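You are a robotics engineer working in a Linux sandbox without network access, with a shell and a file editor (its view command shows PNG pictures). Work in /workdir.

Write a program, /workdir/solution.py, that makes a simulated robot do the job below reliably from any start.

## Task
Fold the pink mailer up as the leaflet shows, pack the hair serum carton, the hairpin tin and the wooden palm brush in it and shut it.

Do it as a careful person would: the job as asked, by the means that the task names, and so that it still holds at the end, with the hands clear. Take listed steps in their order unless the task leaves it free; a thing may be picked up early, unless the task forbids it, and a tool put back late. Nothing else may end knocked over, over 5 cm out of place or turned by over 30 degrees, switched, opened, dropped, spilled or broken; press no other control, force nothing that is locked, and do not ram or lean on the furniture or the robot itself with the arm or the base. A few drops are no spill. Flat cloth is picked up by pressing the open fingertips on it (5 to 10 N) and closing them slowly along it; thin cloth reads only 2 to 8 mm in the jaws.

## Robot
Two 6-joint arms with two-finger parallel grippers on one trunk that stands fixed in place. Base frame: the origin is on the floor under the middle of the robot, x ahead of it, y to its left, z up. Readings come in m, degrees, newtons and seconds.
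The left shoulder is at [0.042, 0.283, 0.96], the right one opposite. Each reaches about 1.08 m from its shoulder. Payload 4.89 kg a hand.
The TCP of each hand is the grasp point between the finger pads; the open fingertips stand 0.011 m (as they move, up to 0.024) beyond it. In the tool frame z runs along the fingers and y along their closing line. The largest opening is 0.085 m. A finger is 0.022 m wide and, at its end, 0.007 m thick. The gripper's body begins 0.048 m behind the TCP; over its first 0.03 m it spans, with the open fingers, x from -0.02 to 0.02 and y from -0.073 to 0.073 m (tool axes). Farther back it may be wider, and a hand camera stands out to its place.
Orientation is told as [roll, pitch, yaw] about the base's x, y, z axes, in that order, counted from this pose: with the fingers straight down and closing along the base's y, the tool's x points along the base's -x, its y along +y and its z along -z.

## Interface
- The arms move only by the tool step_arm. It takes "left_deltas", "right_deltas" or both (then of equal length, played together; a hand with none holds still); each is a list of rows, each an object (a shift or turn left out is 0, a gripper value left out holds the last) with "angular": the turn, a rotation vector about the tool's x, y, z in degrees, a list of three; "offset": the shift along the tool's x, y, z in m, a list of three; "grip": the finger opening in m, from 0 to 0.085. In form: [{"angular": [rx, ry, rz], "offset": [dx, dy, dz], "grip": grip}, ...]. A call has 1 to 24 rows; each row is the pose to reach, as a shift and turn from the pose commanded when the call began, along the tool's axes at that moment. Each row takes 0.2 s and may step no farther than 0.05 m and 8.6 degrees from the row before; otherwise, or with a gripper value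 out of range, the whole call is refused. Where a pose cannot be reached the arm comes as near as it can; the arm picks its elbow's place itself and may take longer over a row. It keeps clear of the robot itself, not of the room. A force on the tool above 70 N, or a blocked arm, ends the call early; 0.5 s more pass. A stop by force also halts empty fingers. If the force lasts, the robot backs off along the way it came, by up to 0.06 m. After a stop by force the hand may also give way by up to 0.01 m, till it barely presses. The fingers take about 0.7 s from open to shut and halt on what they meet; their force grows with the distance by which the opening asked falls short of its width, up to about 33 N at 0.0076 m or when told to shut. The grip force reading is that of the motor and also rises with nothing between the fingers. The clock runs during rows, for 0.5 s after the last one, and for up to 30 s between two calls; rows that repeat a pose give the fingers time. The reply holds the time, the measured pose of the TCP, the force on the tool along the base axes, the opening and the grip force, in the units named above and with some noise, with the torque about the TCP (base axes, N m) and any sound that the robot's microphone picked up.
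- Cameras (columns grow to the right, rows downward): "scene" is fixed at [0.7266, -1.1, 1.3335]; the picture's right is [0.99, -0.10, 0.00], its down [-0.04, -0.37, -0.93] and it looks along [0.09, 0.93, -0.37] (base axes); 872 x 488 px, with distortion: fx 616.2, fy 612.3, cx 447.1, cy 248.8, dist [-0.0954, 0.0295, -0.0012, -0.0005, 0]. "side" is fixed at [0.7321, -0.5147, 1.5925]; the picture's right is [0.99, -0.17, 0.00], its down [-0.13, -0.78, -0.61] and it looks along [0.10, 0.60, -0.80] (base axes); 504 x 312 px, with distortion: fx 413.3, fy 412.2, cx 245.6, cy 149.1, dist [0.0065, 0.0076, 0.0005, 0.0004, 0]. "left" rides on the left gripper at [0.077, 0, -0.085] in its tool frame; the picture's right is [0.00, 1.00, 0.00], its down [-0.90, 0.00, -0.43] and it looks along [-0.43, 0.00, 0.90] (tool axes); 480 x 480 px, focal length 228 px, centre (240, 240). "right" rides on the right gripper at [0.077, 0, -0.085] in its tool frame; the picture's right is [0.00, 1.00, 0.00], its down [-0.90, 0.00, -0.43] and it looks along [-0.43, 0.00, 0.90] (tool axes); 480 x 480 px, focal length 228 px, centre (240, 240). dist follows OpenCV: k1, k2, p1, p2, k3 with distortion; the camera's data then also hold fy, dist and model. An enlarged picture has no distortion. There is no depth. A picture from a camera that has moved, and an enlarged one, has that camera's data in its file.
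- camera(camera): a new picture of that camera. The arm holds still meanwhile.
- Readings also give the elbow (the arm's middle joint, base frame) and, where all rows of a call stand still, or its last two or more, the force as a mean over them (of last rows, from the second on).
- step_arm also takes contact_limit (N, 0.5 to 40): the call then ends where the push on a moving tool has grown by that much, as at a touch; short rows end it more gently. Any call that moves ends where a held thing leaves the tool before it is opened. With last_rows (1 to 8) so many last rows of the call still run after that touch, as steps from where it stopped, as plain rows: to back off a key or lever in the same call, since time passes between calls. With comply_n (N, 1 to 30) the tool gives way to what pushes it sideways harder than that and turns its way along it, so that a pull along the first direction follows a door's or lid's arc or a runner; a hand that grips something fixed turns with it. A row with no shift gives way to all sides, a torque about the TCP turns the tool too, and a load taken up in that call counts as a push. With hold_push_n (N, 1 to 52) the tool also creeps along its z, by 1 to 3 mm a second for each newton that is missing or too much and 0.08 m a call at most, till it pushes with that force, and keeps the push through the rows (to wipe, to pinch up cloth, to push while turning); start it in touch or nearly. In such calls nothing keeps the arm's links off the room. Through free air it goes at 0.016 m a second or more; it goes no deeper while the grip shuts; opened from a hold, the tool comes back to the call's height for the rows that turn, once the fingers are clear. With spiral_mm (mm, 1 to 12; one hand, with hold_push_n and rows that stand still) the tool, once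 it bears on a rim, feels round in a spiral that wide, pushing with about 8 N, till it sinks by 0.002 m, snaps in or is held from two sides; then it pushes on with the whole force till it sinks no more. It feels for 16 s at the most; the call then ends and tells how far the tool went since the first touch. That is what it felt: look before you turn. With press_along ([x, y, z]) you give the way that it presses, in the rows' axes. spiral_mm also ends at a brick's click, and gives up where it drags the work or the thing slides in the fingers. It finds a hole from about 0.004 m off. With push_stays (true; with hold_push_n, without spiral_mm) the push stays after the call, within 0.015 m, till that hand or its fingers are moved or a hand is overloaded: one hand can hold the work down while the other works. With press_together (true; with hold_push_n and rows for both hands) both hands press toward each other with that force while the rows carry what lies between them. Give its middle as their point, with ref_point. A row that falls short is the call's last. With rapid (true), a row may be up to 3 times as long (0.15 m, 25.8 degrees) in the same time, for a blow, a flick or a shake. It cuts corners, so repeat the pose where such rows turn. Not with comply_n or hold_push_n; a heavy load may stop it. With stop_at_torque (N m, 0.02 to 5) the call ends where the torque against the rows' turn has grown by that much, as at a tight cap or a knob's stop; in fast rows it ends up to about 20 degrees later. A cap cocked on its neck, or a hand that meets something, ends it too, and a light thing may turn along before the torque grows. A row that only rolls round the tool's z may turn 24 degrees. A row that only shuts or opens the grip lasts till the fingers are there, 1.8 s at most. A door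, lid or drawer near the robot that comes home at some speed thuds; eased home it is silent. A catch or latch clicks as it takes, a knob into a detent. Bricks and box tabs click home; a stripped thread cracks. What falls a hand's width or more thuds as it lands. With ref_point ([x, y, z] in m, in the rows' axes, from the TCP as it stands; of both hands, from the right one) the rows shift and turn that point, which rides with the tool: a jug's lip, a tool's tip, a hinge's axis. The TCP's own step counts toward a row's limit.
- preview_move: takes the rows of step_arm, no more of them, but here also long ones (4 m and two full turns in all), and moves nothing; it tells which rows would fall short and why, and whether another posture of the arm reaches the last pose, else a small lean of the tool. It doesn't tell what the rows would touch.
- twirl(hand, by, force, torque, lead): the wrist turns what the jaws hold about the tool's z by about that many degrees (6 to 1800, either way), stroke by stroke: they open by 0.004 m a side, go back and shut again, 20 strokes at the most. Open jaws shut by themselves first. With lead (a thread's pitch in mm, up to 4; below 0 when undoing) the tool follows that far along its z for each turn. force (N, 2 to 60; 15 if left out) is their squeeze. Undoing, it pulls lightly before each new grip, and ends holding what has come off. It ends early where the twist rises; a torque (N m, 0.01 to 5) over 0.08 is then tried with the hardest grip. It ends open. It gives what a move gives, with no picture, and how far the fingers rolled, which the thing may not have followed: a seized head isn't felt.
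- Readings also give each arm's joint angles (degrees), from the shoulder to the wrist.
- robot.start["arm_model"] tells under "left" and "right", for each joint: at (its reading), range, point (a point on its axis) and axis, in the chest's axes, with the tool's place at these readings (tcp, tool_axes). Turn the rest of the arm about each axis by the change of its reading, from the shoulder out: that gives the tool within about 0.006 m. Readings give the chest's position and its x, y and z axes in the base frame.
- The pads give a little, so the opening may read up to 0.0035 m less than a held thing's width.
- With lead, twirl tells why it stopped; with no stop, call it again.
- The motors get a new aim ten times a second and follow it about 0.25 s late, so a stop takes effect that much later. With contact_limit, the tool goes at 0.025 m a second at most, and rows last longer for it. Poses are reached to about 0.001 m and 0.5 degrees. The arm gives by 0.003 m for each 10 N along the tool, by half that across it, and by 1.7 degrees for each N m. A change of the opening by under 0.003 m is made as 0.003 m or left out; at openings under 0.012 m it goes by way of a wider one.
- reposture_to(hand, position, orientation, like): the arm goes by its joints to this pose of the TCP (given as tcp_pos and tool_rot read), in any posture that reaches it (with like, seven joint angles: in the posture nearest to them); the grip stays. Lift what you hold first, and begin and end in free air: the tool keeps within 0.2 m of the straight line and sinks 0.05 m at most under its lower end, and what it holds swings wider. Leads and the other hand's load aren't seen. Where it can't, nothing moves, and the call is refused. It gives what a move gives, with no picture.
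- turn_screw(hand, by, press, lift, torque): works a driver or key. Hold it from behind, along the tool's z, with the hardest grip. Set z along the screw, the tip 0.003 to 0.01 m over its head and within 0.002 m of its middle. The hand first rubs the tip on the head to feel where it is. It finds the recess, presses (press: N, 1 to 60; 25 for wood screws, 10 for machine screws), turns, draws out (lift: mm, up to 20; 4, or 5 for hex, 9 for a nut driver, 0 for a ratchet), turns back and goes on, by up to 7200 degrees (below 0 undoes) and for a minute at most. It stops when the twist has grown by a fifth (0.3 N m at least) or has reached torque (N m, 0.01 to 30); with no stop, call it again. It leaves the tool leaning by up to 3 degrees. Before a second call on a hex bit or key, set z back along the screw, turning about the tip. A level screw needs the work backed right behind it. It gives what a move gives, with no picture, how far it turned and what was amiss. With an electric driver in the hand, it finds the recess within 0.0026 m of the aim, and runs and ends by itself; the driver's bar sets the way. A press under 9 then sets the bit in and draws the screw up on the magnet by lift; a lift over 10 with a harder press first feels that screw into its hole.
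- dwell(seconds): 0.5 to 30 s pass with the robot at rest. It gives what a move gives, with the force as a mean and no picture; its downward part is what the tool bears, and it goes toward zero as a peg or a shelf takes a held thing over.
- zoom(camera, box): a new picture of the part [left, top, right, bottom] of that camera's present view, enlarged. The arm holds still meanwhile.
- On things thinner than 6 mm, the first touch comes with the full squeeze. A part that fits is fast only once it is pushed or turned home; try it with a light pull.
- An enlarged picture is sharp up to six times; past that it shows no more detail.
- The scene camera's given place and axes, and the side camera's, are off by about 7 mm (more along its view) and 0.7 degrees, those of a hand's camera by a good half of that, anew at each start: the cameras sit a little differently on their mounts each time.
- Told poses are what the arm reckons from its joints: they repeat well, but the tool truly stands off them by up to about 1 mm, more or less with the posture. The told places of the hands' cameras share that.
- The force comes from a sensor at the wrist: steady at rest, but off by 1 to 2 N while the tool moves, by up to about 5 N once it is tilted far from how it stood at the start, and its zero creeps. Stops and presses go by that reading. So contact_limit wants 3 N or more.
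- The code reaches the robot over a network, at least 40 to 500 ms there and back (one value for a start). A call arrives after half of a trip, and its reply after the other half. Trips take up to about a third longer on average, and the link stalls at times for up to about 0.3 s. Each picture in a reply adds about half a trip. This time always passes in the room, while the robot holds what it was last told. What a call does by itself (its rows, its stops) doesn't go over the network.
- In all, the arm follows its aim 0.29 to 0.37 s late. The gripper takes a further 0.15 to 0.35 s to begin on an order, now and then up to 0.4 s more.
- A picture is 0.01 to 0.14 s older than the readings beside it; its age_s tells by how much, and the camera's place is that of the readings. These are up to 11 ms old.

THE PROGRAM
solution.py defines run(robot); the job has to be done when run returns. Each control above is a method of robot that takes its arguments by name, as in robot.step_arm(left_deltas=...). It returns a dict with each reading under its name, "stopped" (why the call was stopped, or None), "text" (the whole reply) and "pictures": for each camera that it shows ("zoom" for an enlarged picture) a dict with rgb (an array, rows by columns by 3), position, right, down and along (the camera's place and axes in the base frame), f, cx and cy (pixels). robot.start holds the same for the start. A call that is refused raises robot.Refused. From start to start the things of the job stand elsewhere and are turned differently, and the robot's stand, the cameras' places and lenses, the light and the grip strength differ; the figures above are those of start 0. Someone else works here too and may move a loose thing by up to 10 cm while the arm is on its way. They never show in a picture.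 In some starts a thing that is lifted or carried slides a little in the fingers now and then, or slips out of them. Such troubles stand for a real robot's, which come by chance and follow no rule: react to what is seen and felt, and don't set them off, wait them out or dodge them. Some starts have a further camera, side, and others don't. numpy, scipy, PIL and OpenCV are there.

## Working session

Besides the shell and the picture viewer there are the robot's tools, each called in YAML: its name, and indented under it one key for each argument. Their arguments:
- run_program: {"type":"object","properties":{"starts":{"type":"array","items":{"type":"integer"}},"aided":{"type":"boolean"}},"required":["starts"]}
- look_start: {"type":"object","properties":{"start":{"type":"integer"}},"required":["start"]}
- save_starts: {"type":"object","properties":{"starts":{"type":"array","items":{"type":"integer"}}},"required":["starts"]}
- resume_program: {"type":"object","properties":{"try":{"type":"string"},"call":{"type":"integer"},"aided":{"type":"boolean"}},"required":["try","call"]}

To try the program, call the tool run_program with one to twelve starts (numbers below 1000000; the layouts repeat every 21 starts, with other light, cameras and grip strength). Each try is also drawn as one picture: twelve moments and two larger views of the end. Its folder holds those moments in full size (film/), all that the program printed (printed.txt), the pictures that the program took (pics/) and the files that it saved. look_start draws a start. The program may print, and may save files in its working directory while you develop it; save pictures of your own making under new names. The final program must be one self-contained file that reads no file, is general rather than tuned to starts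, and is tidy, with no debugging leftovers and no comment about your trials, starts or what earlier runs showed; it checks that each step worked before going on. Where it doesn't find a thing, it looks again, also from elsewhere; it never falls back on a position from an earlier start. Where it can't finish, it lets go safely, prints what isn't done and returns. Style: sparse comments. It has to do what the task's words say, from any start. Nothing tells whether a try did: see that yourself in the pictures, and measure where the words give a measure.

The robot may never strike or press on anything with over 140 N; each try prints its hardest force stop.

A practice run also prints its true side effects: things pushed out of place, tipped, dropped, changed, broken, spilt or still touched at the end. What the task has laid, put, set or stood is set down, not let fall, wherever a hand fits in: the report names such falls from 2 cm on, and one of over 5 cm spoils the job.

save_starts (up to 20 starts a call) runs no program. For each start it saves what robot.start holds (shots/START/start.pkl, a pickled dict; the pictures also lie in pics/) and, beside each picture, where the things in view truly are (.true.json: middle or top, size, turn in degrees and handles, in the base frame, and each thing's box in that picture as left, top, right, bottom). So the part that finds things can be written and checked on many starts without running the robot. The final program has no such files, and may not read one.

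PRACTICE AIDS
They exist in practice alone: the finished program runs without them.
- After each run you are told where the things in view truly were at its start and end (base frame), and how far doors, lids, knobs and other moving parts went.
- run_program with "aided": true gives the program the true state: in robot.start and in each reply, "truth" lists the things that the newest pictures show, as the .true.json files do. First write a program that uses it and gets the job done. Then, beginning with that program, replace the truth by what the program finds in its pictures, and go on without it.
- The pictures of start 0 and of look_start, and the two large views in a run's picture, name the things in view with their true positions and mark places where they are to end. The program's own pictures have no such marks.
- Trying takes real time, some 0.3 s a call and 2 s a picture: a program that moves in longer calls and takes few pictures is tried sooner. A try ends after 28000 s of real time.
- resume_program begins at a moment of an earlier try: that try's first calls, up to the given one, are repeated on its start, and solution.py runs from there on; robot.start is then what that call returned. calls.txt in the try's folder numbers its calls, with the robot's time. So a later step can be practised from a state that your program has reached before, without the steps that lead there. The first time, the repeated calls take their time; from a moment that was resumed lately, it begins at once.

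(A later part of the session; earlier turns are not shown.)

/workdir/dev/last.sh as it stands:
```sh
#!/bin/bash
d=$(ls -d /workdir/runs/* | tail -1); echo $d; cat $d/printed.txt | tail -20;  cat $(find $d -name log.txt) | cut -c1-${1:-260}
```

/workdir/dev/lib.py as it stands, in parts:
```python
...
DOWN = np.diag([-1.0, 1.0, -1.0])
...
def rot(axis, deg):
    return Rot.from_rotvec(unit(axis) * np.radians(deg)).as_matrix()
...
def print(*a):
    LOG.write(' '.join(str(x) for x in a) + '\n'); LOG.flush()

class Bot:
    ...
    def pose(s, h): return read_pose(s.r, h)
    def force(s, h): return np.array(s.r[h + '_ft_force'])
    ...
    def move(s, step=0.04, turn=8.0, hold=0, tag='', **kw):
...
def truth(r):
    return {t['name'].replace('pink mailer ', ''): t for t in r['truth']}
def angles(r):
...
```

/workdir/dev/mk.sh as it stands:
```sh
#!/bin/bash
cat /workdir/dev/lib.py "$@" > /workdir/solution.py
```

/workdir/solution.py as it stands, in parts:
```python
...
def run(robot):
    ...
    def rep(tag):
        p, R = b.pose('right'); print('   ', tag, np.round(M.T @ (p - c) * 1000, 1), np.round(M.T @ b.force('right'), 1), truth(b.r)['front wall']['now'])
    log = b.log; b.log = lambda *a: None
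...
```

```bash
cd /workdir; dev/last.sh; cat > dev/mont.py <<'E'
import sys,glob,numpy as np
from PIL import Image
# mont.py pattern cols width [gain]
pat=sys.argv[1]; cols=int(sys.argv[2]); w=int(sys.argv[3]); gain=float(sys.argv[4]) if len(sys.argv)>4 else 1.0
d=sorted(glob.glob('/workdir/runs/*'))[-1]
fs=[]
for p in pat.split(','): fs+=sorted(glob.glob(p if p.startswith('/') else d+'/'+p))
if len(sys.argv)>5: fs=eval('fs['+sys.argv[5]+']')
ims=[Image.open(f).convert('RGB') for f in fs]
ims=[i.resize((w,int(w*i.size[1]/i.size[0])),Image.LANCZOS) for i in ims]
h=max(i.size[1] for i in ims); rows=(len(ims)+cols-1)//cols
out=Image.new('RGB',(w*cols,h*rows))
for k,i in enumerate(ims): out.paste(i,((k%cols)*w,(k//cols)*h))
a=np.array(out)/255.; Image.fromarray((a**(1/gain)*255).astype(np.uint8)).save('/tmp/a.png'); print([f.split('/')[-1] for f in fs])
E
python3 dev/mont.py 'pics/*zoom.png' 2 700 1.8
```

```text
/workdir/runs/007_start9
[1] above t=4.1 | l p=[0.7865 0.2423 0.8116] e=[-0.5  0.1  0.1] 0.3d F=[ 0.4 -1.  -0.1] g=0.0 | r p=[0.6345 0.1451 0.7935] e=[-0.3  0.4 -0.2] 0.1d F=[-0.2  0.1  0.4] g=0.0   
[2] near t=5.8 | l p=[0.7865 0.242  0.7732] e=[-0.5 -0.2 -0.3] 0.3d F=[ 0.7 -1.3 -0.2] g=0.0 | r p=[0.6348 0.145  0.7639] e=[-0.   0.3 -0.6] 0.1d F=[-0.3 -0.5  0.8] g=0.0   
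[3] press t=8.5 | l p=[0.7866 0.2423 0.7689] e=[-0.4  0.1  7.4] 0.4d F=[-3.5 -1.5 14.3] g=0.0   
    outer -0.129 [-129.6  -49.8   24.2] [-0.6 -0.6  0.6] 0.0
    outer -0.128 [-128.6  -49.6   24.4] [-0.6 -0.6  0.6] 0.0
    outer -0.127 [-127.3  -49.5   24.8] [-0.2 -0.3  0.3] 0.0
    outer -0.126 [-126.5  -49.6   24.8] [-0.2 -0.3  0. ] 0.0
    outer -0.125 [-125.7  -49.8   25.6] [-1.1  1.1  3. ] 0.0
    outer -0.124 [-124.8  -49.5   25.9] [-2.1 -0.1  3.6] 0.0
    outer -0.123 [-124.4  -49.5   25.9] [-2.9 -0.3  5.2] 0.0
    outer -0.122 [-123.3  -49.8   26. ] [-3.2  0.9  5.4] 0.0
    outer -0.121 [-122.5  -49.9   26.2] [-3.5 -0.1  5.3] 0.0
    side -0.133 [-133.4  -50.2   24.7] [-0.2 -0.2  0.8] 0.0
    side -0.132 [-132.4  -50.1   24.4] [-0.3 -0.7  0.8] 0.0
    side -0.131 [-131.4  -49.9   24.6] [-0.1 -0.3  0.4] 0.0
    side -0.130 [-130.9  -49.9   24.8] [-2.4 -0.7  0.5] 0.0
    side -0.129 [-130.1  -49.7   24.8] [-3.4 -1.1  1.1] 0.0
    side -0.128 [-129.2  -49.6   24.6] [-3.5 -1.5  1.3] 0.0
    side -0.127 [-127.7  -50.    25.2] [-3.2 -0.7  0.4] 0.0
    side -0.126 [-127.1  -49.3   25. ] [-3.9 -0.8  1. ] 0.0
    side -0.125 [-125.9  -49.5   24.7] [-4.7 -0.9  1.3] 0.0
    down 0.0040 [-109.8  -50.2   28.9] [-0.6 -0.4  0.1] 0.1
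    down 0.0035 [-109.3  -49.6   28.3] [-0.5 -0.3 -0.1] 0.1
    down 0.0030 [-109.6  -49.8   27.3] [-0.4 -0.1 -0.2] 0.1
    down 0.0025 [-109.6  -49.8   27.3] [-0.7 -0.2  0. ] 0.1
    down 0.0020 [-109.8  -49.8   26.7] [-0.6 -0.8 -0.1] 0.1
    down 0.0015 [-109.9  -49.9   26. ] [-0.6 -0.4  0.3] 0.1
    down 0.0010 [-109.8  -49.9   26. ] [-0.6 -0.6 -0.1] 0.1
    down 0.0005 [-110.   -49.9   25.6] [-0.3 -0.2  0.9] 0.1
    down 0.0000 [-110.   -49.9   25.6] [-0.4 -0.5  1.1] 0.1
    down -0.0005 [-110.   -49.9   25.5] [-0.2 -0.5  3.5] 0.1
    pad -0.123 [-107.5  -49.8   25.5] [-2.  -0.5  1.9] 0.1
    pad -0.122 [-106.7  -49.5   25.4] [-2.1 -0.5  2.3] 0.1
    pad -0.121 [-105.4  -49.6   25.3] [-2.1 -0.   2.4] 0.1
    pad -0.120 [-103.7  -49.8   25.5] [-1.9  0.3  2.5] 0.1
    pad -0.119 [-102.8  -49.8   25.3] [-1.8 -0.6  2.8] 0.1
    pad -0.118 [-102.1  -49.8   25.4] [-2.1 -0.5  2.3] 0.1
    pad -0.117 [-101.2  -49.5   25.4] [-2.1 -0.6  2.5] 0.1
    pad -0.116 [-100.4  -49.6   25.3] [-2.  -0.5  2.5] 0.1
    pad -0.115 [-99.1 -50.   25.6] [-0.6 -0.7  0.4] 0.1
    up 0.002 [-98.7 -49.7  27.1] [-0.6 -0.4  0.1] 0.1
    up 0.004 [-99.1 -49.7  29.3] [-0.4 -0.1 -0.1] 0.1
    up 0.007 [-98.4 -49.8  32.2] [-0.5 -0.4 -0.6] 0.1
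    up 0.010 [-98.7 -50.   34.4] [-0.2 -0.4 -0.7] 0.1
    up 0.015 [-97.1 -49.9  39.8] [-0.4 -0.4 -0.6] 0.1
['005_zoom.png', '018_zoom.png', '033_zoom.png', '060_zoom.png', '068_zoom.png']
```

View /tmp/a.png

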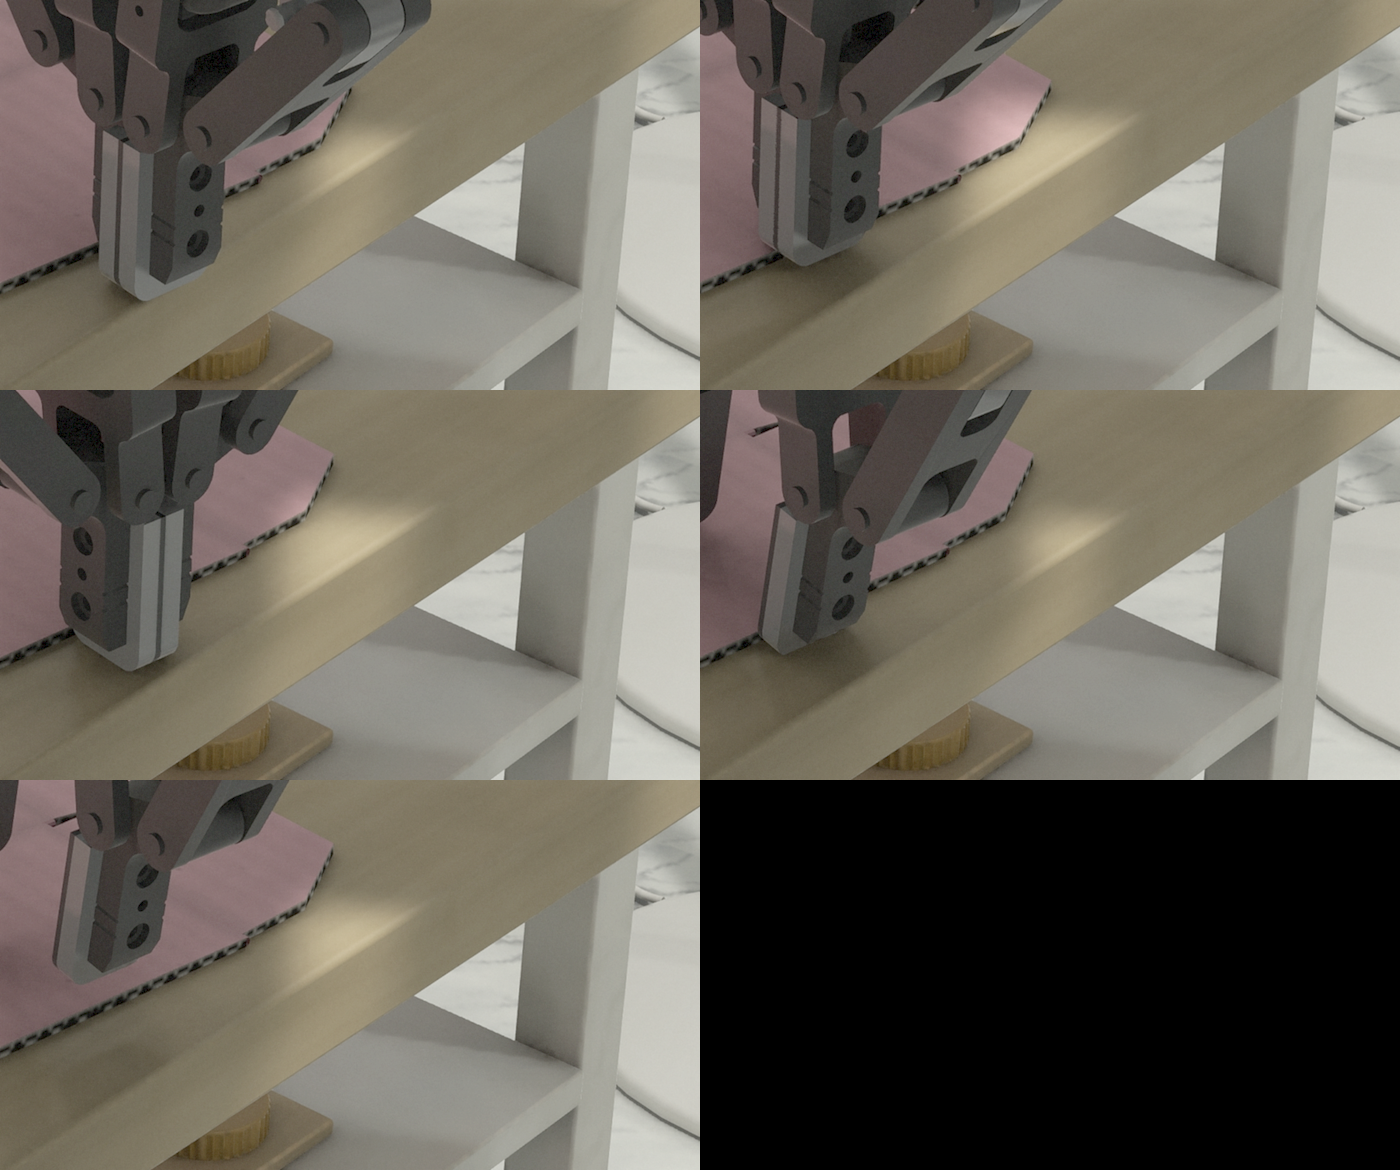

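```bash
cd /workdir; cat > dev/e2.py <<'E'

TIP = 0.0237
def run(robot):
    b = Bot(robot); b.show = False
    m = truth(robot.start)['pink mailer']
    c = np.array(m['centre']); c[2] = 0.74; M = rot(Z, m['yaw'] + 90)
    W = lambda u, v, z: c + M @ [u, v, z]
    RL = M @ rot(X, -35) @ rot(Z, -90) @ DOWN
    RR = M @ rot(Y, 1) @ DOWN
    at = lambda p, R, g=0.0: (p - R[:, 2] * TIP, R, g)
    v = -0.02
    b.move(left=at(W(0.035, 0.0, 0.05), RL), right=at(W(-0.137, v, 0.03), RR), hold=3, tag='above')
    b.move(left=at(W(0.035, 0.0, 0.012), RL), right=at(W(-0.137, v, 0.0005), RR), hold=2, tag='near')
    b.move(left=at(W(0.035, 0.0, -0.002), RL), step=0.002, hold=2, tag='press')
    def rep(tag):
        p, R = b.pose('right'); print('   ', tag, np.round(M.T @ (p - c) * 1000, 1), np.round(M.T @ b.force('right'), 1), truth(b.r)['front wall']['now'], truth(b.r)['pink mailer']['centre'], b.r['stopped'] or '', [k for k in b.r if 'reach' in k or 'robot' in k])
    log = b.log; b.log = lambda *a: None
    for u in np.arange(-0.132, -0.1245, 0.0007):
        b.move(right=at(W(u, v, 0.0005), RR), hold=2); rep(f'side {u:.4f}')
        if b.force('right')[0] < -5: break
    r = 0.0685
    def arc(th):
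        t = np.radians(th); return W(u + r * (1 - np.cos(t)), v, 0.0005 + r * np.sin(t) * 0.95)
    for th in (2, 4, 6, 10, 15, 20, 30, 40):
        b.move(right=at(arc(th), RR), hold=2, step=0.004); rep(f'th{th}')
    b.move(right=at(arc(40) + M @ [-0.025, 0, 0], RR), hold=3, step=0.005); rep('back')
    robot.zoom(camera='scene', box=[300, 200, 640, 440])
    b.r = robot.dwell(seconds=10); rep('10s')
    for th in (60, 90):
        a0 = truth(b.r)['front wall']['now']
        t = np.radians(a0)
        z = max(0.0005, r * np.sin(t) - 0.006)
        b.move(right=[at(W(-0.14, v, 0.05), RR), at(W(-0.14, v, z), RR)], hold=1, step=0.02); rep('again')
        for k in np.arange(a0 + 2, th + 5, 8):
            t = np.radians(k)
            b.move(right=at(W(-0.0515 - 0.012 - r * np.cos(t), v, max(z, r * np.sin(t) - 0.008)), RR), hold=2, step=0.005); rep(f'th{k:.0f}')
        b.move(right=at(W(-0.14, v, r * np.sin(t) - 0.008), RR), hold=3, step=0.01); rep('back')
        b.r = robot.dwell(seconds=5); rep('5s')
E
dev/mk.sh dev/e2.py
```

```text
(no output)
```

run_program:
  starts: [9]
  aided: true

```text
start 9: the program ran to its end; ended at 108 s after 46 calls; force stops 0; side effects: gift box is still touched; picture: runs/008_start9/film.png
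truly, at the start (base frame, m): pink mailer middle [0.776, 0.173, 0.741], turned -99.0 degrees; hair serum carton middle [0.838, -0.153, 0.757], turned -85.0 degrees; pink mailer inside top [0.78, 0.172, 0.743], turned -99.0 degrees; hairpin tin middle [0.754, -0.167, 0.756], turned -78.0 degrees; wooden palm brush middle [0.922, -0.14, 0.757], turned -75.0 degrees; pink mailer left front ear middle [0.712, 0.302, 0.741], turned to -0.0 degrees (shut 90.0, open 0.0); pink mailer front wall middle [0.691, 0.187, 0.741], turned to 0.0 degrees (shut 90.0, open 0.0); pink mailer left outer wall middle [0.798, 0.304, 0.741], turned to -0.0 degrees (shut 90.0, open 0.0); goods board middle [0.838, -0.153, 0.744], turned -81.0 degrees; pink mailer left wall top middle [0.804, 0.341, 0.741], turned to -0.0 degrees (shut 90.0, open 0.0); pink mailer left inner wall middle [0.81, 0.378, 0.741], turned to -0.0 degrees (shut 90.0, open 0.0); pink mailer left back ear middle [0.878, 0.275, 0.741], turned to 0.0 degrees (shut 90.0, open 0.0); pink mailer back wall middle [0.861, 0.158, 0.741], turned to -0.0 degrees (shut 90.0, open 0.0); pink mailer right inner wall middle [0.742, -0.032, 0.741], turned to -0.0 degrees (shut 90.0, open 0.0); pink mailer right front ear middle [0.673, 0.07, 0.741], turned to -0.0 degrees (shut 90.0, open 0.0); hair towel middle [0.989, -0.393, 0.758], its own corners [[0.944, -0.27, 0.744], [1.063, -0.308, 0.743], [1.13, -0.418, 0.743], [0.932, -0.479, 0.743]], 34% lying open
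truly, at the end (base frame, m): pink mailer middle [0.777, 0.173, 0.741], turned -99.0 degrees; hair serum carton middle [0.838, -0.153, 0.757], turned -85.0 degrees; pink mailer inside top [0.781, 0.172, 0.743], turned -99.0 degrees; hairpin tin middle [0.754, -0.167, 0.756], turned -78.0 degrees; wooden palm brush middle [0.922, -0.14, 0.757], turned -75.0 degrees; pink mailer back wall middle [0.862, 0.159, 0.741], turned to 0.0 degrees (shut 90.0, open 0.0); pink mailer front wall middle [0.693, 0.186, 0.742], turned to 0.6 degrees (shut 90.0, open 0.0); pink mailer left back ear middle [0.88, 0.275, 0.742], turned to 0.0 degrees (shut 90.0, open 0.0); pink mailer left outer wall middle [0.799, 0.304, 0.742], turned to 0.0 degrees (shut 90.0, open 0.0); pink mailer lid middle [0.946, 0.145, 0.742], turned to -0.0 degrees (shut 90.0, open 0.0); pink mailer right front ear middle [0.675, 0.07, 0.742], turned to -0.0 degrees (shut 90.0, open 0.0); pink mailer right back ear middle [0.842, 0.043, 0.742], turned to 0.0 degrees (shut 90.0, open 0.0); pink mailer right outer wall middle [0.756, 0.041, 0.742], turned to 0.0 degrees (shut 90.0, open 0.0); pink mailer left front ear middle [0.713, 0.302, 0.742], turned to -0.0 degrees (shut 90.0, open 0.0); pink mailer left wall top middle [0.805, 0.341, 0.742], turned to -0.0 degrees (shut 90.0, open 0.0); pink mailer left lid wing middle [0.963, 0.256, 0.741], turned to 0.0 degrees (shut 90.0, open 0.0)
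truly, parts that move: pink mailer left front ear turns from 90 (shut) to 0 (open) degrees: -0 at the start, -0 to -0 on the way, -0 at the end; pink mailer front wall turns from 90 (shut) to 0 (open) degrees: 0 at the start, 0 to 4.7 on the way, 0.6 at the end; pink mailer left outer wall turns from 90 (shut) to 0 (open) degrees: -0 at the start, -0 to -0 on the way, 0 at the end; pink mailer left wall top turns from 90 (shut) to 0 (open) degrees: -0 at the start, -0 to -0 on the way, -0 at the end; pink mailer left inner wall turns from 90 (shut) to 0 (open) degrees: -0 at the start, -0 to -0 on the way, -0 at the end; pink mailer left back ear turns from 90 (shut) to 0 (open) degrees: 0 at the start, 0 to 0 on the way, 0 at the end; pink mailer back wall turns from 90 (shut) to 0 (open) degrees: -0 at the start, -0 to -0 on the way, 0 at the end; pink mailer right inner wall turns from 90 (shut) to 0 (open) degrees: -0 at the start, -0 to -0 on the way, -0 at the end
```

```bash
cd /workdir; dev/last.sh
```

```text
/workdir/runs/008_start9
[1] above t=4.3 | l p=[0.8123 0.181  0.8093] e=[-0.4  0.  -0.1] 0.2d F=[ 0.7 -0.8 -0.8] g=0.0 | r p=[0.6376 0.1754 0.7931] e=[-0.4  0.8 -0.6] 0.2d F=[-0.2 -0.6  0.6] g=0.0   
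[2] near t=6.0 | l p=[0.8121 0.1809 0.7715] e=[-0.6 -0.1  0.1] 0.3d F=[ 0.9 -1.5 -0.6] g=0.0 | r p=[0.6383 0.1751 0.7639] e=[ 0.3  0.5 -0.3] 0.1d F=[-0.4 -0.5  0.5] g=0.0   
[3] press t=8.9 | l p=[0.8124 0.1812 0.7689] e=[-0.3  0.2 11.5] 0.6d F=[-5.9 -2.  22.5] g=0.0   
    side -0.1320 [-132.6  -20.    23.8] [-0.1 -0.2  0.4] -0.0 [0.776, 0.173, 0.741]  []
    side -0.1313 [-131.6  -19.7   24.7] [-0.2 -0.5  0.3] -0.0 [0.776, 0.173, 0.741]  []
    side -0.1306 [-130.7  -19.7   23.8] [-0.5 -0.4  0.7] -0.0 [0.776, 0.173, 0.741]  []
    side -0.1299 [-130.3  -19.5   24.3] [-3.  -0.4  0.4] 0.1 [0.776, 0.173, 0.741]  []
    side -0.1292 [-130.3  -19.5   24.3] [-3.  -0.3  0.6] 0.1 [0.776, 0.173, 0.741]  []
    side -0.1285 [-129.7  -19.6   24.4] [-5.4  0.1  1.5] -0.0 [0.777, 0.172, 0.741]  []
    th2 [-129.7  -19.6   26.8] [-3.8 -0.5 -0.4] 1.9 [0.777, 0.172, 0.741]  []
    th4 [-129.5  -19.7   28.6] [-3.6 -0.1 -1. ] 3.4 [0.777, 0.172, 0.741]  []
    th6 [-129.2  -19.7   30.4] [-3.7 -0.3 -0.5] 4.7 [0.777, 0.172, 0.741]  []
    th10 [-127.7  -20.2   35.8] [-0.2 -0.4  0.3] 0.7 [0.777, 0.172, 0.741]  []
    th15 [-126.5  -19.7   41.6] [-0.2 -0.6  0.2] 0.7 [0.777, 0.172, 0.741]  []
    th20 [-124.3  -19.8   46.8] [-0.5 -0.7  0.2] 0.7 [0.777, 0.172, 0.741]  []
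    th30 [-119.4  -20.    57.1] [-0.2 -0.3  0.3] 0.7 [0.777, 0.172, 0.741]  []
    th40 [-112.7  -19.8   66.2] [-0.1 -0.2  0.4] 0.7 [0.777, 0.172, 0.741]  []
    back [-137.7  -19.8   66.4] [ 0.3 -0.6  0.2] 0.7 [0.777, 0.172, 0.741]  []
    10s [-137.7  -19.8   66.4] [-0.  -0.5  0.2] 0.7 [0.777, 0.172, 0.741]  []
    again [-140.2  -19.9   24.2] [-0.1 -0.   1.1] 0.7 [0.777, 0.172, 0.741]  []
    th3 [-132.6  -20.    24.3] [-0.2  0.2  0.6] 0.7 [0.777, 0.172, 0.741]  []
    th11 [-130.8  -19.7   28.6] [-0.3 -0.5  0.7] 0.7 [0.777, 0.172, 0.741]  []
    th19 [-128.6  -20.4   37.9] [-0.5 -0.6  0.1] 0.7 [0.777, 0.172, 0.741]  []
    th27 [-124.9  -19.5   46.7] [-0.4 -0.1 -0.1] 0.7 [0.777, 0.172, 0.741]  []
    th35 [-120.   -20.    54.8] [-0.3 -0.4  0.4] 0.7 [0.777, 0.172, 0.741]  []
    th43 [-114.1  -19.5   61.8] [-0.3 -0.7  0.2] 0.7 [0.777, 0.172, 0.741]  []
    th51 [-106.7  -20.    68.8] [-0.5 -0.4  0.2] 0.6 [0.777, 0.172, 0.741]  []
    th59 [-99.6 -20.   74.8] [-0.3 -0.9  0.1] 0.6 [0.777, 0.173, 0.741]  []
    back [-140.1  -19.7   74.6] [-0.  -0.5  0.3] 0.6 [0.777, 0.173, 0.741]  []
    5s [-140.1  -19.7   74.5] [-0.1 -0.3  0.3] 0.6 [0.777, 0.173, 0.741]  []
    again [-140.   -19.9   24.5] [ 0.1 -0.3  0.8] 0.6 [0.777, 0.173, 0.741]  []
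    th3 [-132.2  -19.7   24.3] [-0.5 -0.8  0.3] 0.6 [0.777, 0.173, 0.741]  []
    th11 [-130.8  -19.6   28.3] [-0.3 -0.4  0.6] 0.6 [0.777, 0.173, 0.741]  []
    th19 [-128.9  -19.9   38.1] [-0.6 -0.6  0.5] 0.6 [0.777, 0.173, 0.741]  []
    th27 [-125.1  -19.6   46.3] [-0.4 -0.3  0.1] 0.6 [0.777, 0.173, 0.741]  []
    th35 [-120.   -20.    54.7] [-0.2 -0.5  0. ] 0.6 [0.777, 0.173, 0.741]  []
    th43 [-114.   -19.8   62.7] [-0.3 -0.5  0. ] 0.6 [0.777, 0.173, 0.741]  []
    th51 [-107.3  -19.5   69. ] [-0.6  0.   0.5] 0.6 [0.777, 0.173, 0.741]  []
    th59 [-99.3 -19.8  74.7] [-0.2 -0.4  0.7] 0.6 [0.777, 0.173, 0.741]  []
    th67 [-91.3 -19.8  78.7] [-0.6  0.4  1. ] 0.6 [0.777, 0.173, 0.741]  []
    th75 [-82.1 -19.8  81.9] [-0.8  0.1  0.8] 0.6 [0.777, 0.173, 0.741]  []
    th83 [-72.9 -19.9  84.2] [-0.7 -0.   0.5] 0.6 [0.777, 0.173, 0.741]  []
    th91 [-63.5 -19.7  84.3] [-0.3 -0.2  0.8] 0.6 [0.777, 0.173, 0.741]  []
    back [-139.7  -20.4   84.5] [ 0.3 -0.4  0.4] 0.6 [0.777, 0.173, 0.741]  []
    5s [-139.7  -20.4   84.4] [ 0.4 -0.5  0.3] 0.6 [0.777, 0.173, 0.741]  []
```

```bash
cd /workdir; cat > dev/e2.py <<'E'

TIP = 0.0237
def run(robot):
    b = Bot(robot); b.show = False
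    m = truth(robot.start)['pink mailer']
    c = np.array(m['centre']); c[2] = 0.74; M = rot(Z, m['yaw'] + 90)
    W = lambda u, v, z: c + M @ [u, v, z]
    RL = M @ rot(X, -35) @ rot(Z, -90) @ DOWN
    RR = M @ rot(Y, 0.5) @ DOWN
    at = lambda p, R, g=0.0: (p - R[:, 2] * TIP, R, g)
    v = -0.018
    b.move(left=at(W(0.035, 0.0, 0.05), RL), right=at(W(-0.135, v, 0.03), RR), hold=3, tag='above')
    b.move(left=at(W(0.035, 0.0, 0.012), RL), right=at(W(-0.135, v, 0.0000), RR), hold=2, tag='near')
    b.move(left=at(W(0.035, 0.0, -0.005), RL), step=0.002, hold=2, tag='press')
    def rep(tag):
        p, R = b.pose('right'); print('   ', tag, np.round(M.T @ (p - c) * 1000, 1), np.round(M.T @ b.force('right'), 1), truth(b.r)['front wall']['now'], truth(b.r)['pink mailer']['centre'], b.r['stopped'] or '', [k for k in b.r if 'reach' in k or 'robot' in k])
    log = b.log; b.log = lambda *a: None
    for u in np.arange(-0.130, -0.1235, 0.001):
        b.move(right=at(W(u, v, -0.0003), RR), hold=2); rep(f'side {u:.4f}')
        if b.force('right')[0] < -9: break
    r = 0.0685
    def arc(th):
        t = np.radians(th); return W(u + r * (1 - np.cos(t)), v, r * np.sin(t) * 0.95)
    b.move(right=[at(arc(th), RR) for th in (4, 8, 12, 16, 20, 25, 30)], hold=2, step=0.01); rep('30')
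    b.move(right=at(arc(40), RR), hold=2, step=0.004); rep('40')
    b.move(right=at(arc(40) + M @ [-0.025, 0, 0], RR), hold=3, step=0.005); rep('back')
    robot.zoom(camera='scene', box=[300, 200, 640, 440])
    b.r = robot.dwell(seconds=10); rep('10s')
    for th in (60, 90):
        a0 = truth(b.r)['front wall']['now']
        if a0 < 4: return
        t = np.radians(a0)
        z = max(0.0005, r * np.sin(t) - 0.006)
        b.move(right=[at(W(-0.14, v, 0.05), RR), at(W(-0.14, v, z), RR)], hold=1, step=0.02); rep('again')
        for k in np.arange(a0 + 2, th + 5, 8):
            t = np.radians(k)
            b.move(right=at(W(-0.0515 - 0.012 - r * np.cos(t), v, max(z, r * np.sin(t) - 0.008)), RR), hold=2, step=0.005); rep(f'th{k:.0f}')
        b.move(right=at(W(-0.14, v, r * np.sin(t) - 0.008), RR), hold=3, step=0.01); rep('back')
        b.r = robot.dwell(seconds=5); rep('5s')
E
dev/mk.sh dev/e2.py
```

```text
(no output)
```

run_program:
  starts: [9]
  aided: true

```text
start 9: the program ran to its end; ended at 92 s after 36 calls; force stops 0; side effects: gift box is still touched; picture: runs/009_start9/film.png
truly, at the start (base frame, m): pink mailer middle [0.776, 0.173, 0.741], turned -99.0 degrees; hair serum carton middle [0.838, -0.153, 0.757], turned -85.0 degrees; pink mailer inside top [0.78, 0.172, 0.743], turned -99.0 degrees; hairpin tin middle [0.754, -0.167, 0.756], turned -78.0 degrees; wooden palm brush middle [0.922, -0.14, 0.757], turned -75.0 degrees; pink mailer left front ear middle [0.712, 0.302, 0.741], turned to -0.0 degrees (shut 90.0, open 0.0); pink mailer front wall middle [0.691, 0.187, 0.741], turned to 0.0 degrees (shut 90.0, open 0.0); pink mailer left outer wall middle [0.798, 0.304, 0.741], turned to -0.0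 degrees (shut 90.0, open 0.0); goods board middle [0.838, -0.153, 0.744], turned -81.0 degrees; pink mailer left wall top middle [0.804, 0.341, 0.741], turned to -0.0 degrees (shut 90.0, open 0.0); pink mailer left inner wall middle [0.81, 0.378, 0.741], turned to -0.0 degrees (shut 90.0, open 0.0); pink mailer left back ear middle [0.878, 0.275, 0.741], turned to 0.0 degrees (shut 90.0, open 0.0); pink mailer back wall middle [0.861, 0.158, 0.741], turned to -0.0 degrees (shut 90.0, open 0.0); pink mailer right inner wall middle [0.742, -0.032, 0.741], turned to -0.0 degrees (shut 90.0, open 0.0); pink mailer right front ear middle [0.673, 0.07, 0.741], turned to -0.0 degrees (shut 90.0, open 0.0); hair towel middle [0.989, -0.393, 0.758], its own corners [[0.944, -0.27, 0.744], [1.063, -0.308, 0.743], [1.13, -0.418, 0.743], [0.932, -0.479, 0.743]], 34% lying open
truly, at the end (base frame, m): pink mailer middle [0.779, 0.173, 0.741], turned -99.0 degrees; hair serum carton middle [0.838, -0.153, 0.757], turned -85.0 degrees; pink mailer inside top [0.783, 0.172, 0.743], turned -99.0 degrees; hairpin tin middle [0.754, -0.167, 0.756], turned -78.0 degrees; wooden palm brush middle [0.922, -0.14, 0.757], turned -75.0 degrees; pink mailer back wall middle [0.864, 0.159, 0.741], turned to 0.0 degrees (shut 90.0, open 0.0); pink mailer front wall middle [0.696, 0.186, 0.75], turned to 14.1 degrees (shut 90.0, open 0.0); pink mailer left back ear middle [0.881, 0.275, 0.742], turned to 0.0 degrees (shut 90.0, open 0.0); pink mailer left outer wall middle [0.8, 0.304, 0.742], turned to 0.0 degrees (shut 90.0, open 0.0); pink mailer right front ear middle [0.678, 0.07, 0.75], turned to -0.0 degrees (shut 90.0, open 0.0); pink mailer lid middle [0.947, 0.146, 0.742], turned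 to -0.0 degrees (shut 90.0, open 0.0); pink mailer right back ear middle [0.844, 0.043, 0.742], turned to 0.0 degrees (shut 90.0, open 0.0); pink mailer right outer wall middle [0.758, 0.041, 0.742], turned to 0.0 degrees (shut 90.0, open 0.0); pink mailer left front ear middle [0.715, 0.302, 0.75], turned to -0.0 degrees (shut 90.0, open 0.0); pink mailer left wall top middle [0.806, 0.341, 0.742], turned to -0.0 degrees (shut 90.0, open 0.0); pink mailer left lid wing middle [0.965, 0.257, 0.742], turned to 0.0 degrees (shut 90.0, open 0.0)
truly, parts that move: pink mailer left front ear turns from 90 (shut) to 0 (open) degrees: -0 at the start, -0 to -0 on the way, -0 at the end; pink mailer front wall turns from 90 (shut) to 0 (open) degrees: 0 at the start, 0 to 37.1 on the way, 14.1 at the end; pink mailer left outer wall turns from 90 (shut) to 0 (open) degrees: -0 at the start, -0 to -0 on the way, 0 at the end; pink mailer left wall top turns from 90 (shut) to 0 (open) degrees: -0 at the start, -0 to -0 on the way, -0 at the end; pink mailer left inner wall turns from 90 (shut) to 0 (open) degrees: -0 at the start, -0 to -0 on the way, -0 at the end; pink mailer left back ear turns from 90 (shut) to 0 (open) degrees: 0 at the start, 0 to 0 on the way, 0 at the end; pink mailer back wall turns from 90 (shut) to 0 (open) degrees: -0 at the start, -0 to -0 on the way, 0 at the end; pink mailer right inner wall turns from 90 (shut) to 0 (open) degrees: -0 at the start, -0 to -0 on the way, -0 at the end
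```

```bash
cd /workdir; dev/last.sh
```

```text
/workdir/runs/009_start9
[1] above t=4.3 | l p=[0.8124 0.1814 0.8094] e=[-0.3  0.4 -0. ] 0.2d F=[ 0.8 -0.9 -0.5] g=0.0 | r p=[0.6398 0.177  0.7933] e=[-0.3  0.7 -0.4] 0.1d F=[-0.1 -0.5  0.5] g=0.0   
[2] near t=6.0 | l p=[0.8125 0.181  0.7715] e=[-0.2  0.   0.1] 0.3d F=[ 1.2 -1.3 -0.3] g=0.0 | r p=[0.6397 0.1768 0.7637] e=[-0.4  0.5  0. ] 0.1d F=[-0.4  0.   1.6] g=0.0   
[3] press t=9.3 | l p=[0.8126 0.1813 0.7687] e=[-0.1  0.3 14.3] 0.5d F=[-7.8 -1.4 29.1] g=0.0   
    side -0.1300 [-130.8  -18.2   23.5] [-2.9 -0.9  1.6] -0.0 [0.776, 0.173, 0.741]  []
    side -0.1290 [-130.4  -18.    23.6] [-5.8 -1.6  2.5] -0.0 [0.776, 0.173, 0.741]  []
    side -0.1280 [-130.3  -18.    23.6] [-6.7 -2.4  4.7] -0.0 [0.776, 0.173, 0.741]  []
    side -0.1270 [-130.   -17.8   23.6] [-8.3 -1.1  4.9] -0.0 [0.777, 0.173, 0.741]  []
    side -0.1260 [-129.2  -17.7   23.7] [-11.   -1.6   5.7] -0.0 [0.777, 0.173, 0.741]  []
    30 [-120.3  -18.3   54.8] [-11.6  -0.9   0.9] 26.7 [0.779, 0.172, 0.741]  []
    40 [-113.6  -18.    65.6] [-11.6  -2.6   3.8] 37.1 [0.779, 0.172, 0.741]  []
    back [-134.6  -17.6   65. ] [ 0.3 -0.9  0.5] 14.2 [0.779, 0.172, 0.741]  []
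    10s [-134.5  -17.6   64.9] [-0.1 -0.2  0.5] 14.2 [0.779, 0.172, 0.741]  []
    again [-139.9  -17.7   34. ] [-0.  -0.5  0.3] 14.2 [0.779, 0.172, 0.741]  []
    th16 [-128.6  -17.6   34.3] [-0.9 -0.3  0.7] 14.2 [0.779, 0.172, 0.741]  []
    th24 [-126.3  -17.7   43. ] [-0.2 -0.   0.4] 14.2 [0.779, 0.172, 0.741]  []
    th32 [-120.8  -18.2   51.3] [-0.5 -0.8  0.1] 14.2 [0.779, 0.172, 0.741]  []
    th40 [-115.2  -17.7   59.4] [-0.5 -0.4  0.1] 14.2 [0.779, 0.172, 0.741]  []
    th48 [-108.7  -17.7   65.7] [-0.1  0.2  0.6] 14.2 [0.779, 0.172, 0.741]  []
    th56 [-101.7  -17.9   72.1] [-0.5 -0.3  0.6] 14.2 [0.779, 0.172, 0.741]  []
    th64 [-93.4 -17.7  76.8] [-0.5  0.1 -0.1] 14.2 [0.779, 0.172, 0.741]  []
    back [-139.6  -18.2   77. ] [ 0.2 -0.4  0.4] 14.2 [0.779, 0.173, 0.741]  []
    5s [-139.6  -18.2   77. ] [ 0.2 -0.5  0.6] 14.2 [0.779, 0.173, 0.741]  []
    again [-139.4  -18.1   34. ] [ 0.1 -0.3  0.7] 14.2 [0.779, 0.173, 0.741]  []
    th16 [-128.8  -17.7   34.4] [-0.6 -0.2  0.2] 14.2 [0.779, 0.173, 0.741]  []
    th24 [-125.7  -18.    42.7] [-0.2  0.1  0.1] 14.2 [0.779, 0.173, 0.741]  []
    th32 [-121.3  -17.4   51.1] [-0.3 -0.5  0.3] 14.2 [0.779, 0.173, 0.741]  []
    th40 [-115.9  -17.6   59.5] [-0.2 -0.2  0.2] 14.2 [0.779, 0.173, 0.741]  []
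    th48 [-108.8  -17.6   65.8] [-0.4 -0.6  0.6] 14.2 [0.779, 0.173, 0.741]  []
    th56 [-100.9  -17.4   72.1] [-0.3 -0.   0.4] 14.2 [0.779, 0.173, 0.741]  []
    th64 [-92.6 -17.6  76.9] [-0.7 -0.9  0.2] 14.2 [0.779, 0.173, 0.741]  []
    th72 [-84.3 -18.2  80.4] [-0.5 -0.4  0.2] 14.2 [0.779, 0.173, 0.741]  []
    th80 [-74.9 -17.4  82.6] [-0.6 -0.2  0.5] 14.1 [0.779, 0.173, 0.741]  []
    th88 [-65.2 -17.7  83.9] [-0.5 -0.2  0.3] 14.1 [0.779, 0.173, 0.741]  []
    back [-139.5  -17.8   83.3] [ 0.1 -0.2  0.5] 14.1 [0.779, 0.173, 0.741]  []
    5s [-139.4  -17.8   83.2] [ 0.  -0.1  0.5] 14.1 [0.779, 0.173, 0.741]  []
```

```bash
cd /workdir; cat > dev/e2.py <<'E'

TIP = 0.0237
def run(robot):
    b = Bot(robot); b.show = False
    m = truth(robot.start)['pink mailer']
    c = np.array(m['centre']); c[2] = 0.74; M = rot(Z, m['yaw'] + 90)
    W = lambda u, v, z: c + M @ [u, v, z]
    RL = M @ rot(X, -45) @ rot(Z, -90) @ DOWN
    RR = M @ rot(Y, 0.5) @ DOWN
    at = lambda p, R, g=0.0: (p - R[:, 2] * TIP, R, g)
    v = -0.03
    b.move(left=at(W(0.07, -0.01, 0.05), RL), right=at(W(-0.135, v, 0.03), RR), hold=3, tag='above')
    b.move(left=at(W(0.07, -0.01, 0.012), RL), right=at(W(-0.135, v, 0.0000), RR), hold=2, tag='near')
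    b.move(left=at(W(0.07, -0.01, -0.004), RL), step=0.002, hold=2, tag='press')
    def rep(tag):
        p, R = b.pose('right'); print('   ', tag, np.round(M.T @ (p - c) * 1000, 1), np.round(M.T @ b.force('right'), 1), truth(b.r)['front wall']['now'], truth(b.r)['pink mailer']['centre'], truth(b.r)['pink mailer']['yaw'], b.r['stopped'] or '', [k for k in b.r if 'reach' in k or 'robot' in k])
    log = b.log; b.log = lambda *a: None
    for u in np.arange(-0.130, -0.1235, 0.001):
        b.move(right=at(W(u, v, -0.0003), RR), hold=2); rep(f'side {u:.4f}')
        if b.force('right')[0] < -7: break
    r = 0.0685
    def arc(th):
        t = np.radians(th); return W(u + r * (1 - np.cos(t)), v, r * np.sin(t) * 0.92)
    b.move(right=[at(arc(th), RR) for th in (4, 8, 12, 16, 20, 25, 30)], hold=2, step=0.01); rep('30')
    b.move(right=[at(arc(th) - M @ [0.002, 0, 0.002], RR) for th in (40, 50, 60)], hold=2, step=0.01); rep('60')
    b.move(right=at(W(-0.14, v, 0.03), RR), hold=3, step=0.005); rep('back')
    def face(th, rr=0.055):
        t = np.radians(th)
        if th <= 90:
            return W(-0.0515 - 0.0125 - r * np.cos(t), v, min(r * np.sin(t) - 0.012, rr))
        return W(-0.0515 - 0.011 - rr * np.cos(t) - 0.0015 * np.sin(t), v, 0.0015 + rr * np.sin(t) - 0.0015 * np.cos(t))
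    for th in (75, 90, 105, 120, 135, 150):
        a0 = truth(b.r)['front wall']['now']
        if a0 < 4: return
        ks = list(np.arange(a0 - 8, th, 8)) + [th]
        b.move(right=[at(face(k), RR) for k in ks], hold=3, step=0.01); rep(f'push {th}')
        b.r = robot.dwell(seconds=1); rep('hold')
        b.move(right=[at(face(k), RR) for k in ks[::-1]], hold=3, step=0.01); rep('back')
    b.r = robot.dwell(seconds=30); rep('30s')
E
dev/mk.sh dev/e2.py
```

```text
(no output)
```

run_program:
  starts: [9]
  aided: true

```text
start 9: the program ran to its end; ended at 114 s after 28 calls; force stops 0; side effects: gift box back is still touched; picture: runs/010_start9/film.png
truly, at the start (base frame, m): pink mailer middle [0.776, 0.173, 0.741], turned -99.0 degrees; hair serum carton middle [0.838, -0.153, 0.757], turned -85.0 degrees; pink mailer inside top [0.78, 0.172, 0.743], turned -99.0 degrees; hairpin tin middle [0.754, -0.167, 0.756], turned -78.0 degrees; wooden palm brush middle [0.922, -0.14, 0.757], turned -75.0 degrees; pink mailer left front ear middle [0.712, 0.302, 0.741], turned to -0.0 degrees (shut 90.0, open 0.0); pink mailer front wall middle [0.691, 0.187, 0.741], turned to 0.0 degrees (shut 90.0, open 0.0); pink mailer left outer wall middle [0.798, 0.304, 0.741], turned to -0.0 degrees (shut 90.0, open 0.0); goods board middle [0.838, -0.153, 0.744], turned -81.0 degrees; pink mailer left wall top middle [0.804, 0.341, 0.741], turned to -0.0 degrees (shut 90.0, open 0.0); pink mailer left inner wall middle [0.81, 0.378, 0.741], turned to -0.0 degrees (shut 90.0, open 0.0); pink mailer left back ear middle [0.878, 0.275, 0.741], turned to 0.0 degrees (shut 90.0, open 0.0); pink mailer back wall middle [0.861, 0.158,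 0.741], turned to -0.0 degrees (shut 90.0, open 0.0); pink mailer right inner wall middle [0.742, -0.032, 0.741], turned to -0.0 degrees (shut 90.0, open 0.0); pink mailer right front ear middle [0.673, 0.07, 0.741], turned to -0.0 degrees (shut 90.0, open 0.0); hair towel middle [0.989, -0.393, 0.758], its own corners [[0.944, -0.27, 0.744], [1.063, -0.308, 0.743], [1.13, -0.418, 0.743], [0.932, -0.479, 0.743]], 34% lying open
truly, at the end (base frame, m): pink mailer middle [0.78, 0.173, 0.742], turned -99.0 degrees; hair serum carton middle [0.838, -0.153, 0.757], turned -85.0 degrees; pink mailer inside top [0.784, 0.172, 0.743], turned -99.0 degrees; hairpin tin middle [0.754, -0.167, 0.756], turned -78.0 degrees; wooden palm brush middle [0.922, -0.14, 0.757], turned -75.0 degrees; pink mailer back wall middle [0.865, 0.159, 0.741], turned to 0.4 degrees (shut 90.0, open 0.0); pink mailer front wall middle [0.725, 0.182, 0.776], turned to 83.2 degrees (shut 90.0, open 0.0); pink mailer right front ear middle [0.706, 0.066, 0.775], turned to -1.9 degrees (shut 90.0, open 0.0); pink mailer lid middle [0.948, 0.145, 0.741], turned to 0.0 degrees (shut 90.0, open 0.0); pink mailer left back ear middle [0.882, 0.275, 0.742], turned to 0.1 degrees (shut 90.0, open 0.0); pink mailer right back ear middle [0.844, 0.043, 0.742], turned to 0.1 degrees (shut 90.0, open 0.0); pink mailer left outer wall middle [0.802, 0.304, 0.742], turned to 0.0 degrees (shut 90.0, open 0.0); pink mailer left lid wing middle [0.966, 0.256, 0.742], turned to 0.1 degrees (shut 90.0, open 0.0); pink mailer left front ear middle [0.744, 0.298, 0.775], turned to -1.9 degrees (shut 90.0, open 0.0); pink mailer right outer wall middle [0.758, 0.041, 0.742], turned to 0.0 degrees (shut 90.0, open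 0.0); pink mailer right lid wing middle [0.929, 0.034, 0.742], turned to 0.1 degrees (shut 90.0, open 0.0)
truly, parts that move: pink mailer left front ear turns from 90 (shut) to 0 (open) degrees: -0 at the start, -14.9 to -0 on the way, -1.9 at the end; pink mailer front wall turns from 90 (shut) to 0 (open) degrees: 0 at the start, 0 to 143.7 on the way, 83.2 at the end; pink mailer left outer wall turns from 90 (shut) to 0 (open) degrees: -0 at the start, -0 to 1.1 on the way, 0 at the end; pink mailer left wall top turns from 90 (shut) to 0 (open) degrees: -0 at the start, -0 to -0 on the way, -0 at the end; pink mailer left inner wall turns from 90 (shut) to 0 (open) degrees: -0 at the start, -0 to -0 on the way, -0 at the end; pink mailer left back ear turns from 90 (shut) to 0 (open) degrees: 0 at the start, 0 to 0.1 on the way, 0.1 at the end; pink mailer back wall turns from 90 (shut) to 0 (open) degrees: -0 at the start, -0 to 7.7 on the way, 0.4 at the end; pink mailer right inner wall turns from 90 (shut) to 0 (open) degrees: -0 at the start, -0 to -0 on the way, -0 at the end
```

```bash
cd /workdir; dev/last.sh
```

```text
/workdir/runs/010_start9
[1] above t=4.3 | l p=[0.8453 0.169  0.8069] e=[-0.9  0.3  0.1] 0.2d F=[ 1.2 -0.9 -1. ] g=0.0 | r p=[0.6378 0.1646 0.7939] e=[-0.4  0.1  0.2] 0.1d F=[-0.2 -0.4  0.4] g=0.0   
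[2] near t=6.0 | l p=[0.8452 0.1688 0.7685] e=[-1.   0.1 -0.3] 0.2d F=[ 1.8 -1.4 -0.8] g=0.0 | r p=[0.6378 0.1648 0.7637] e=[-0.4  0.3  0. ] 0.1d F=[-0.6 -0.1  1.6] g=0.0   
[3] press t=9.1 | l p=[0.8461 0.169  0.7674] e=[-0.1  0.3 14.6] 1.1d F=[-8.2 -1.6 30.6] g=0.0   
    side -0.1300 [-130.7  -30.    23.9] [-3.6 -0.9  1.9] -0.0 [0.776, 0.172, 0.742] -99.0  []
    side -0.1290 [-130.4  -29.9   23.9] [-6.4 -1.6  2.9] -0.0 [0.776, 0.172, 0.742] -99.0  []
    side -0.1280 [-130.3  -29.9   23.9] [-7.5 -2.3  4.7] -0.0 [0.776, 0.172, 0.742] -99.0  []
    30 [-124.7  -29.8   54. ] [-16.9  -2.7   2.3] 6.3 [0.779, 0.172, 0.748] -99.0  []
    60 [-97.1 -29.   76.7] [-5.3 -0.7  2.3] 56.5 [0.78, 0.173, 0.742] -99.0  []
    back [-139.7  -29.4   53.6] [0.  0.  0.5] 26.0 [0.78, 0.173, 0.742] -99.0  []
    push 75 [-82.1 -29.1  78.8] [-4.1 -0.7  2.6] 70.4 [0.78, 0.173, 0.742] -99.0  []
    hold [-82.  -29.1  78.8] [-4.4 -0.6  2.5] 70.5 [0.78, 0.173, 0.742] -99.0  []
    back [-129.1  -29.7   32.4] [-0.1 -0.   0.5] 37.5 [0.78, 0.173, 0.742] -99.0  []
    push 90 [-64.1 -29.1  78.6] [-2.9 -0.5  1.6] 85.1 [0.78, 0.173, 0.742] -99.0  []
    hold [-64.  -29.2  78.6] [-2.7 -0.1  1.4] 85.1 [0.78, 0.173, 0.742] -99.0  []
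    back [-123.2  -29.3   45. ] [-0.1 -0.2  0.9] 46.1 [0.78, 0.173, 0.742] -99.0  []
    push 105 [-49.6 -29.7  78.8] [-3.4 -0.1  2. ] 99.8 [0.78, 0.173, 0.742] -99.0  []
    hold [-49.4 -29.8  78.8] [-3.1 -0.2  2. ] 99.9 [0.78, 0.173, 0.742] -99.0  []
    back [-117.7  -29.9   53.5] [ 0.2 -0.4  0.8] 55.3 [0.78, 0.173, 0.742] -99.0  []
    push 120 [-36.3 -29.8  73.5] [-3.2 -0.9  1.9] 115.5 [0.78, 0.173, 0.742] -99.0  []
    hold [-36.2 -29.9  73.5] [-3.1 -1.2  1.8] 115.6 [0.78, 0.173, 0.742] -99.0  []
    back [-110.   -29.6   61.8] [-0.2 -0.3  0.5] 65.2 [0.78, 0.173, 0.742] -99.0  []
    push 135 [-24.4 -29.7  65.1] [-2.  -0.7  2.8] 131.5 [0.78, 0.173, 0.741] -99.0  []
    hold [-24.4 -29.7  65.1] [-2.  -0.5  2.7] 131.5 [0.78, 0.173, 0.741] -99.0  []
    back [-100.6  -30.    69.4] [ 0.  -0.1  0.1] 75.0 [0.78, 0.173, 0.742] -99.0  []
    push 150 [-17.5 -29.2  57.9] [-8.9 -2.2  9.2] 142.0 [0.78, 0.173, 0.741] -99.0  []
    hold [-16.6 -29.2  56.9] [-6.2 -1.2  7.3] 143.7 [0.78, 0.173, 0.741] -99.0  []
    back [-90.8 -29.8  74.4] [-0.2 -0.4  0.6] 83.2 [0.78, 0.173, 0.742] -99.0  []
    30s [-90.8 -29.8  74.4] [ 0.  -0.3  0.7] 83.2 [0.78, 0.173, 0.742] -99.0  []
```

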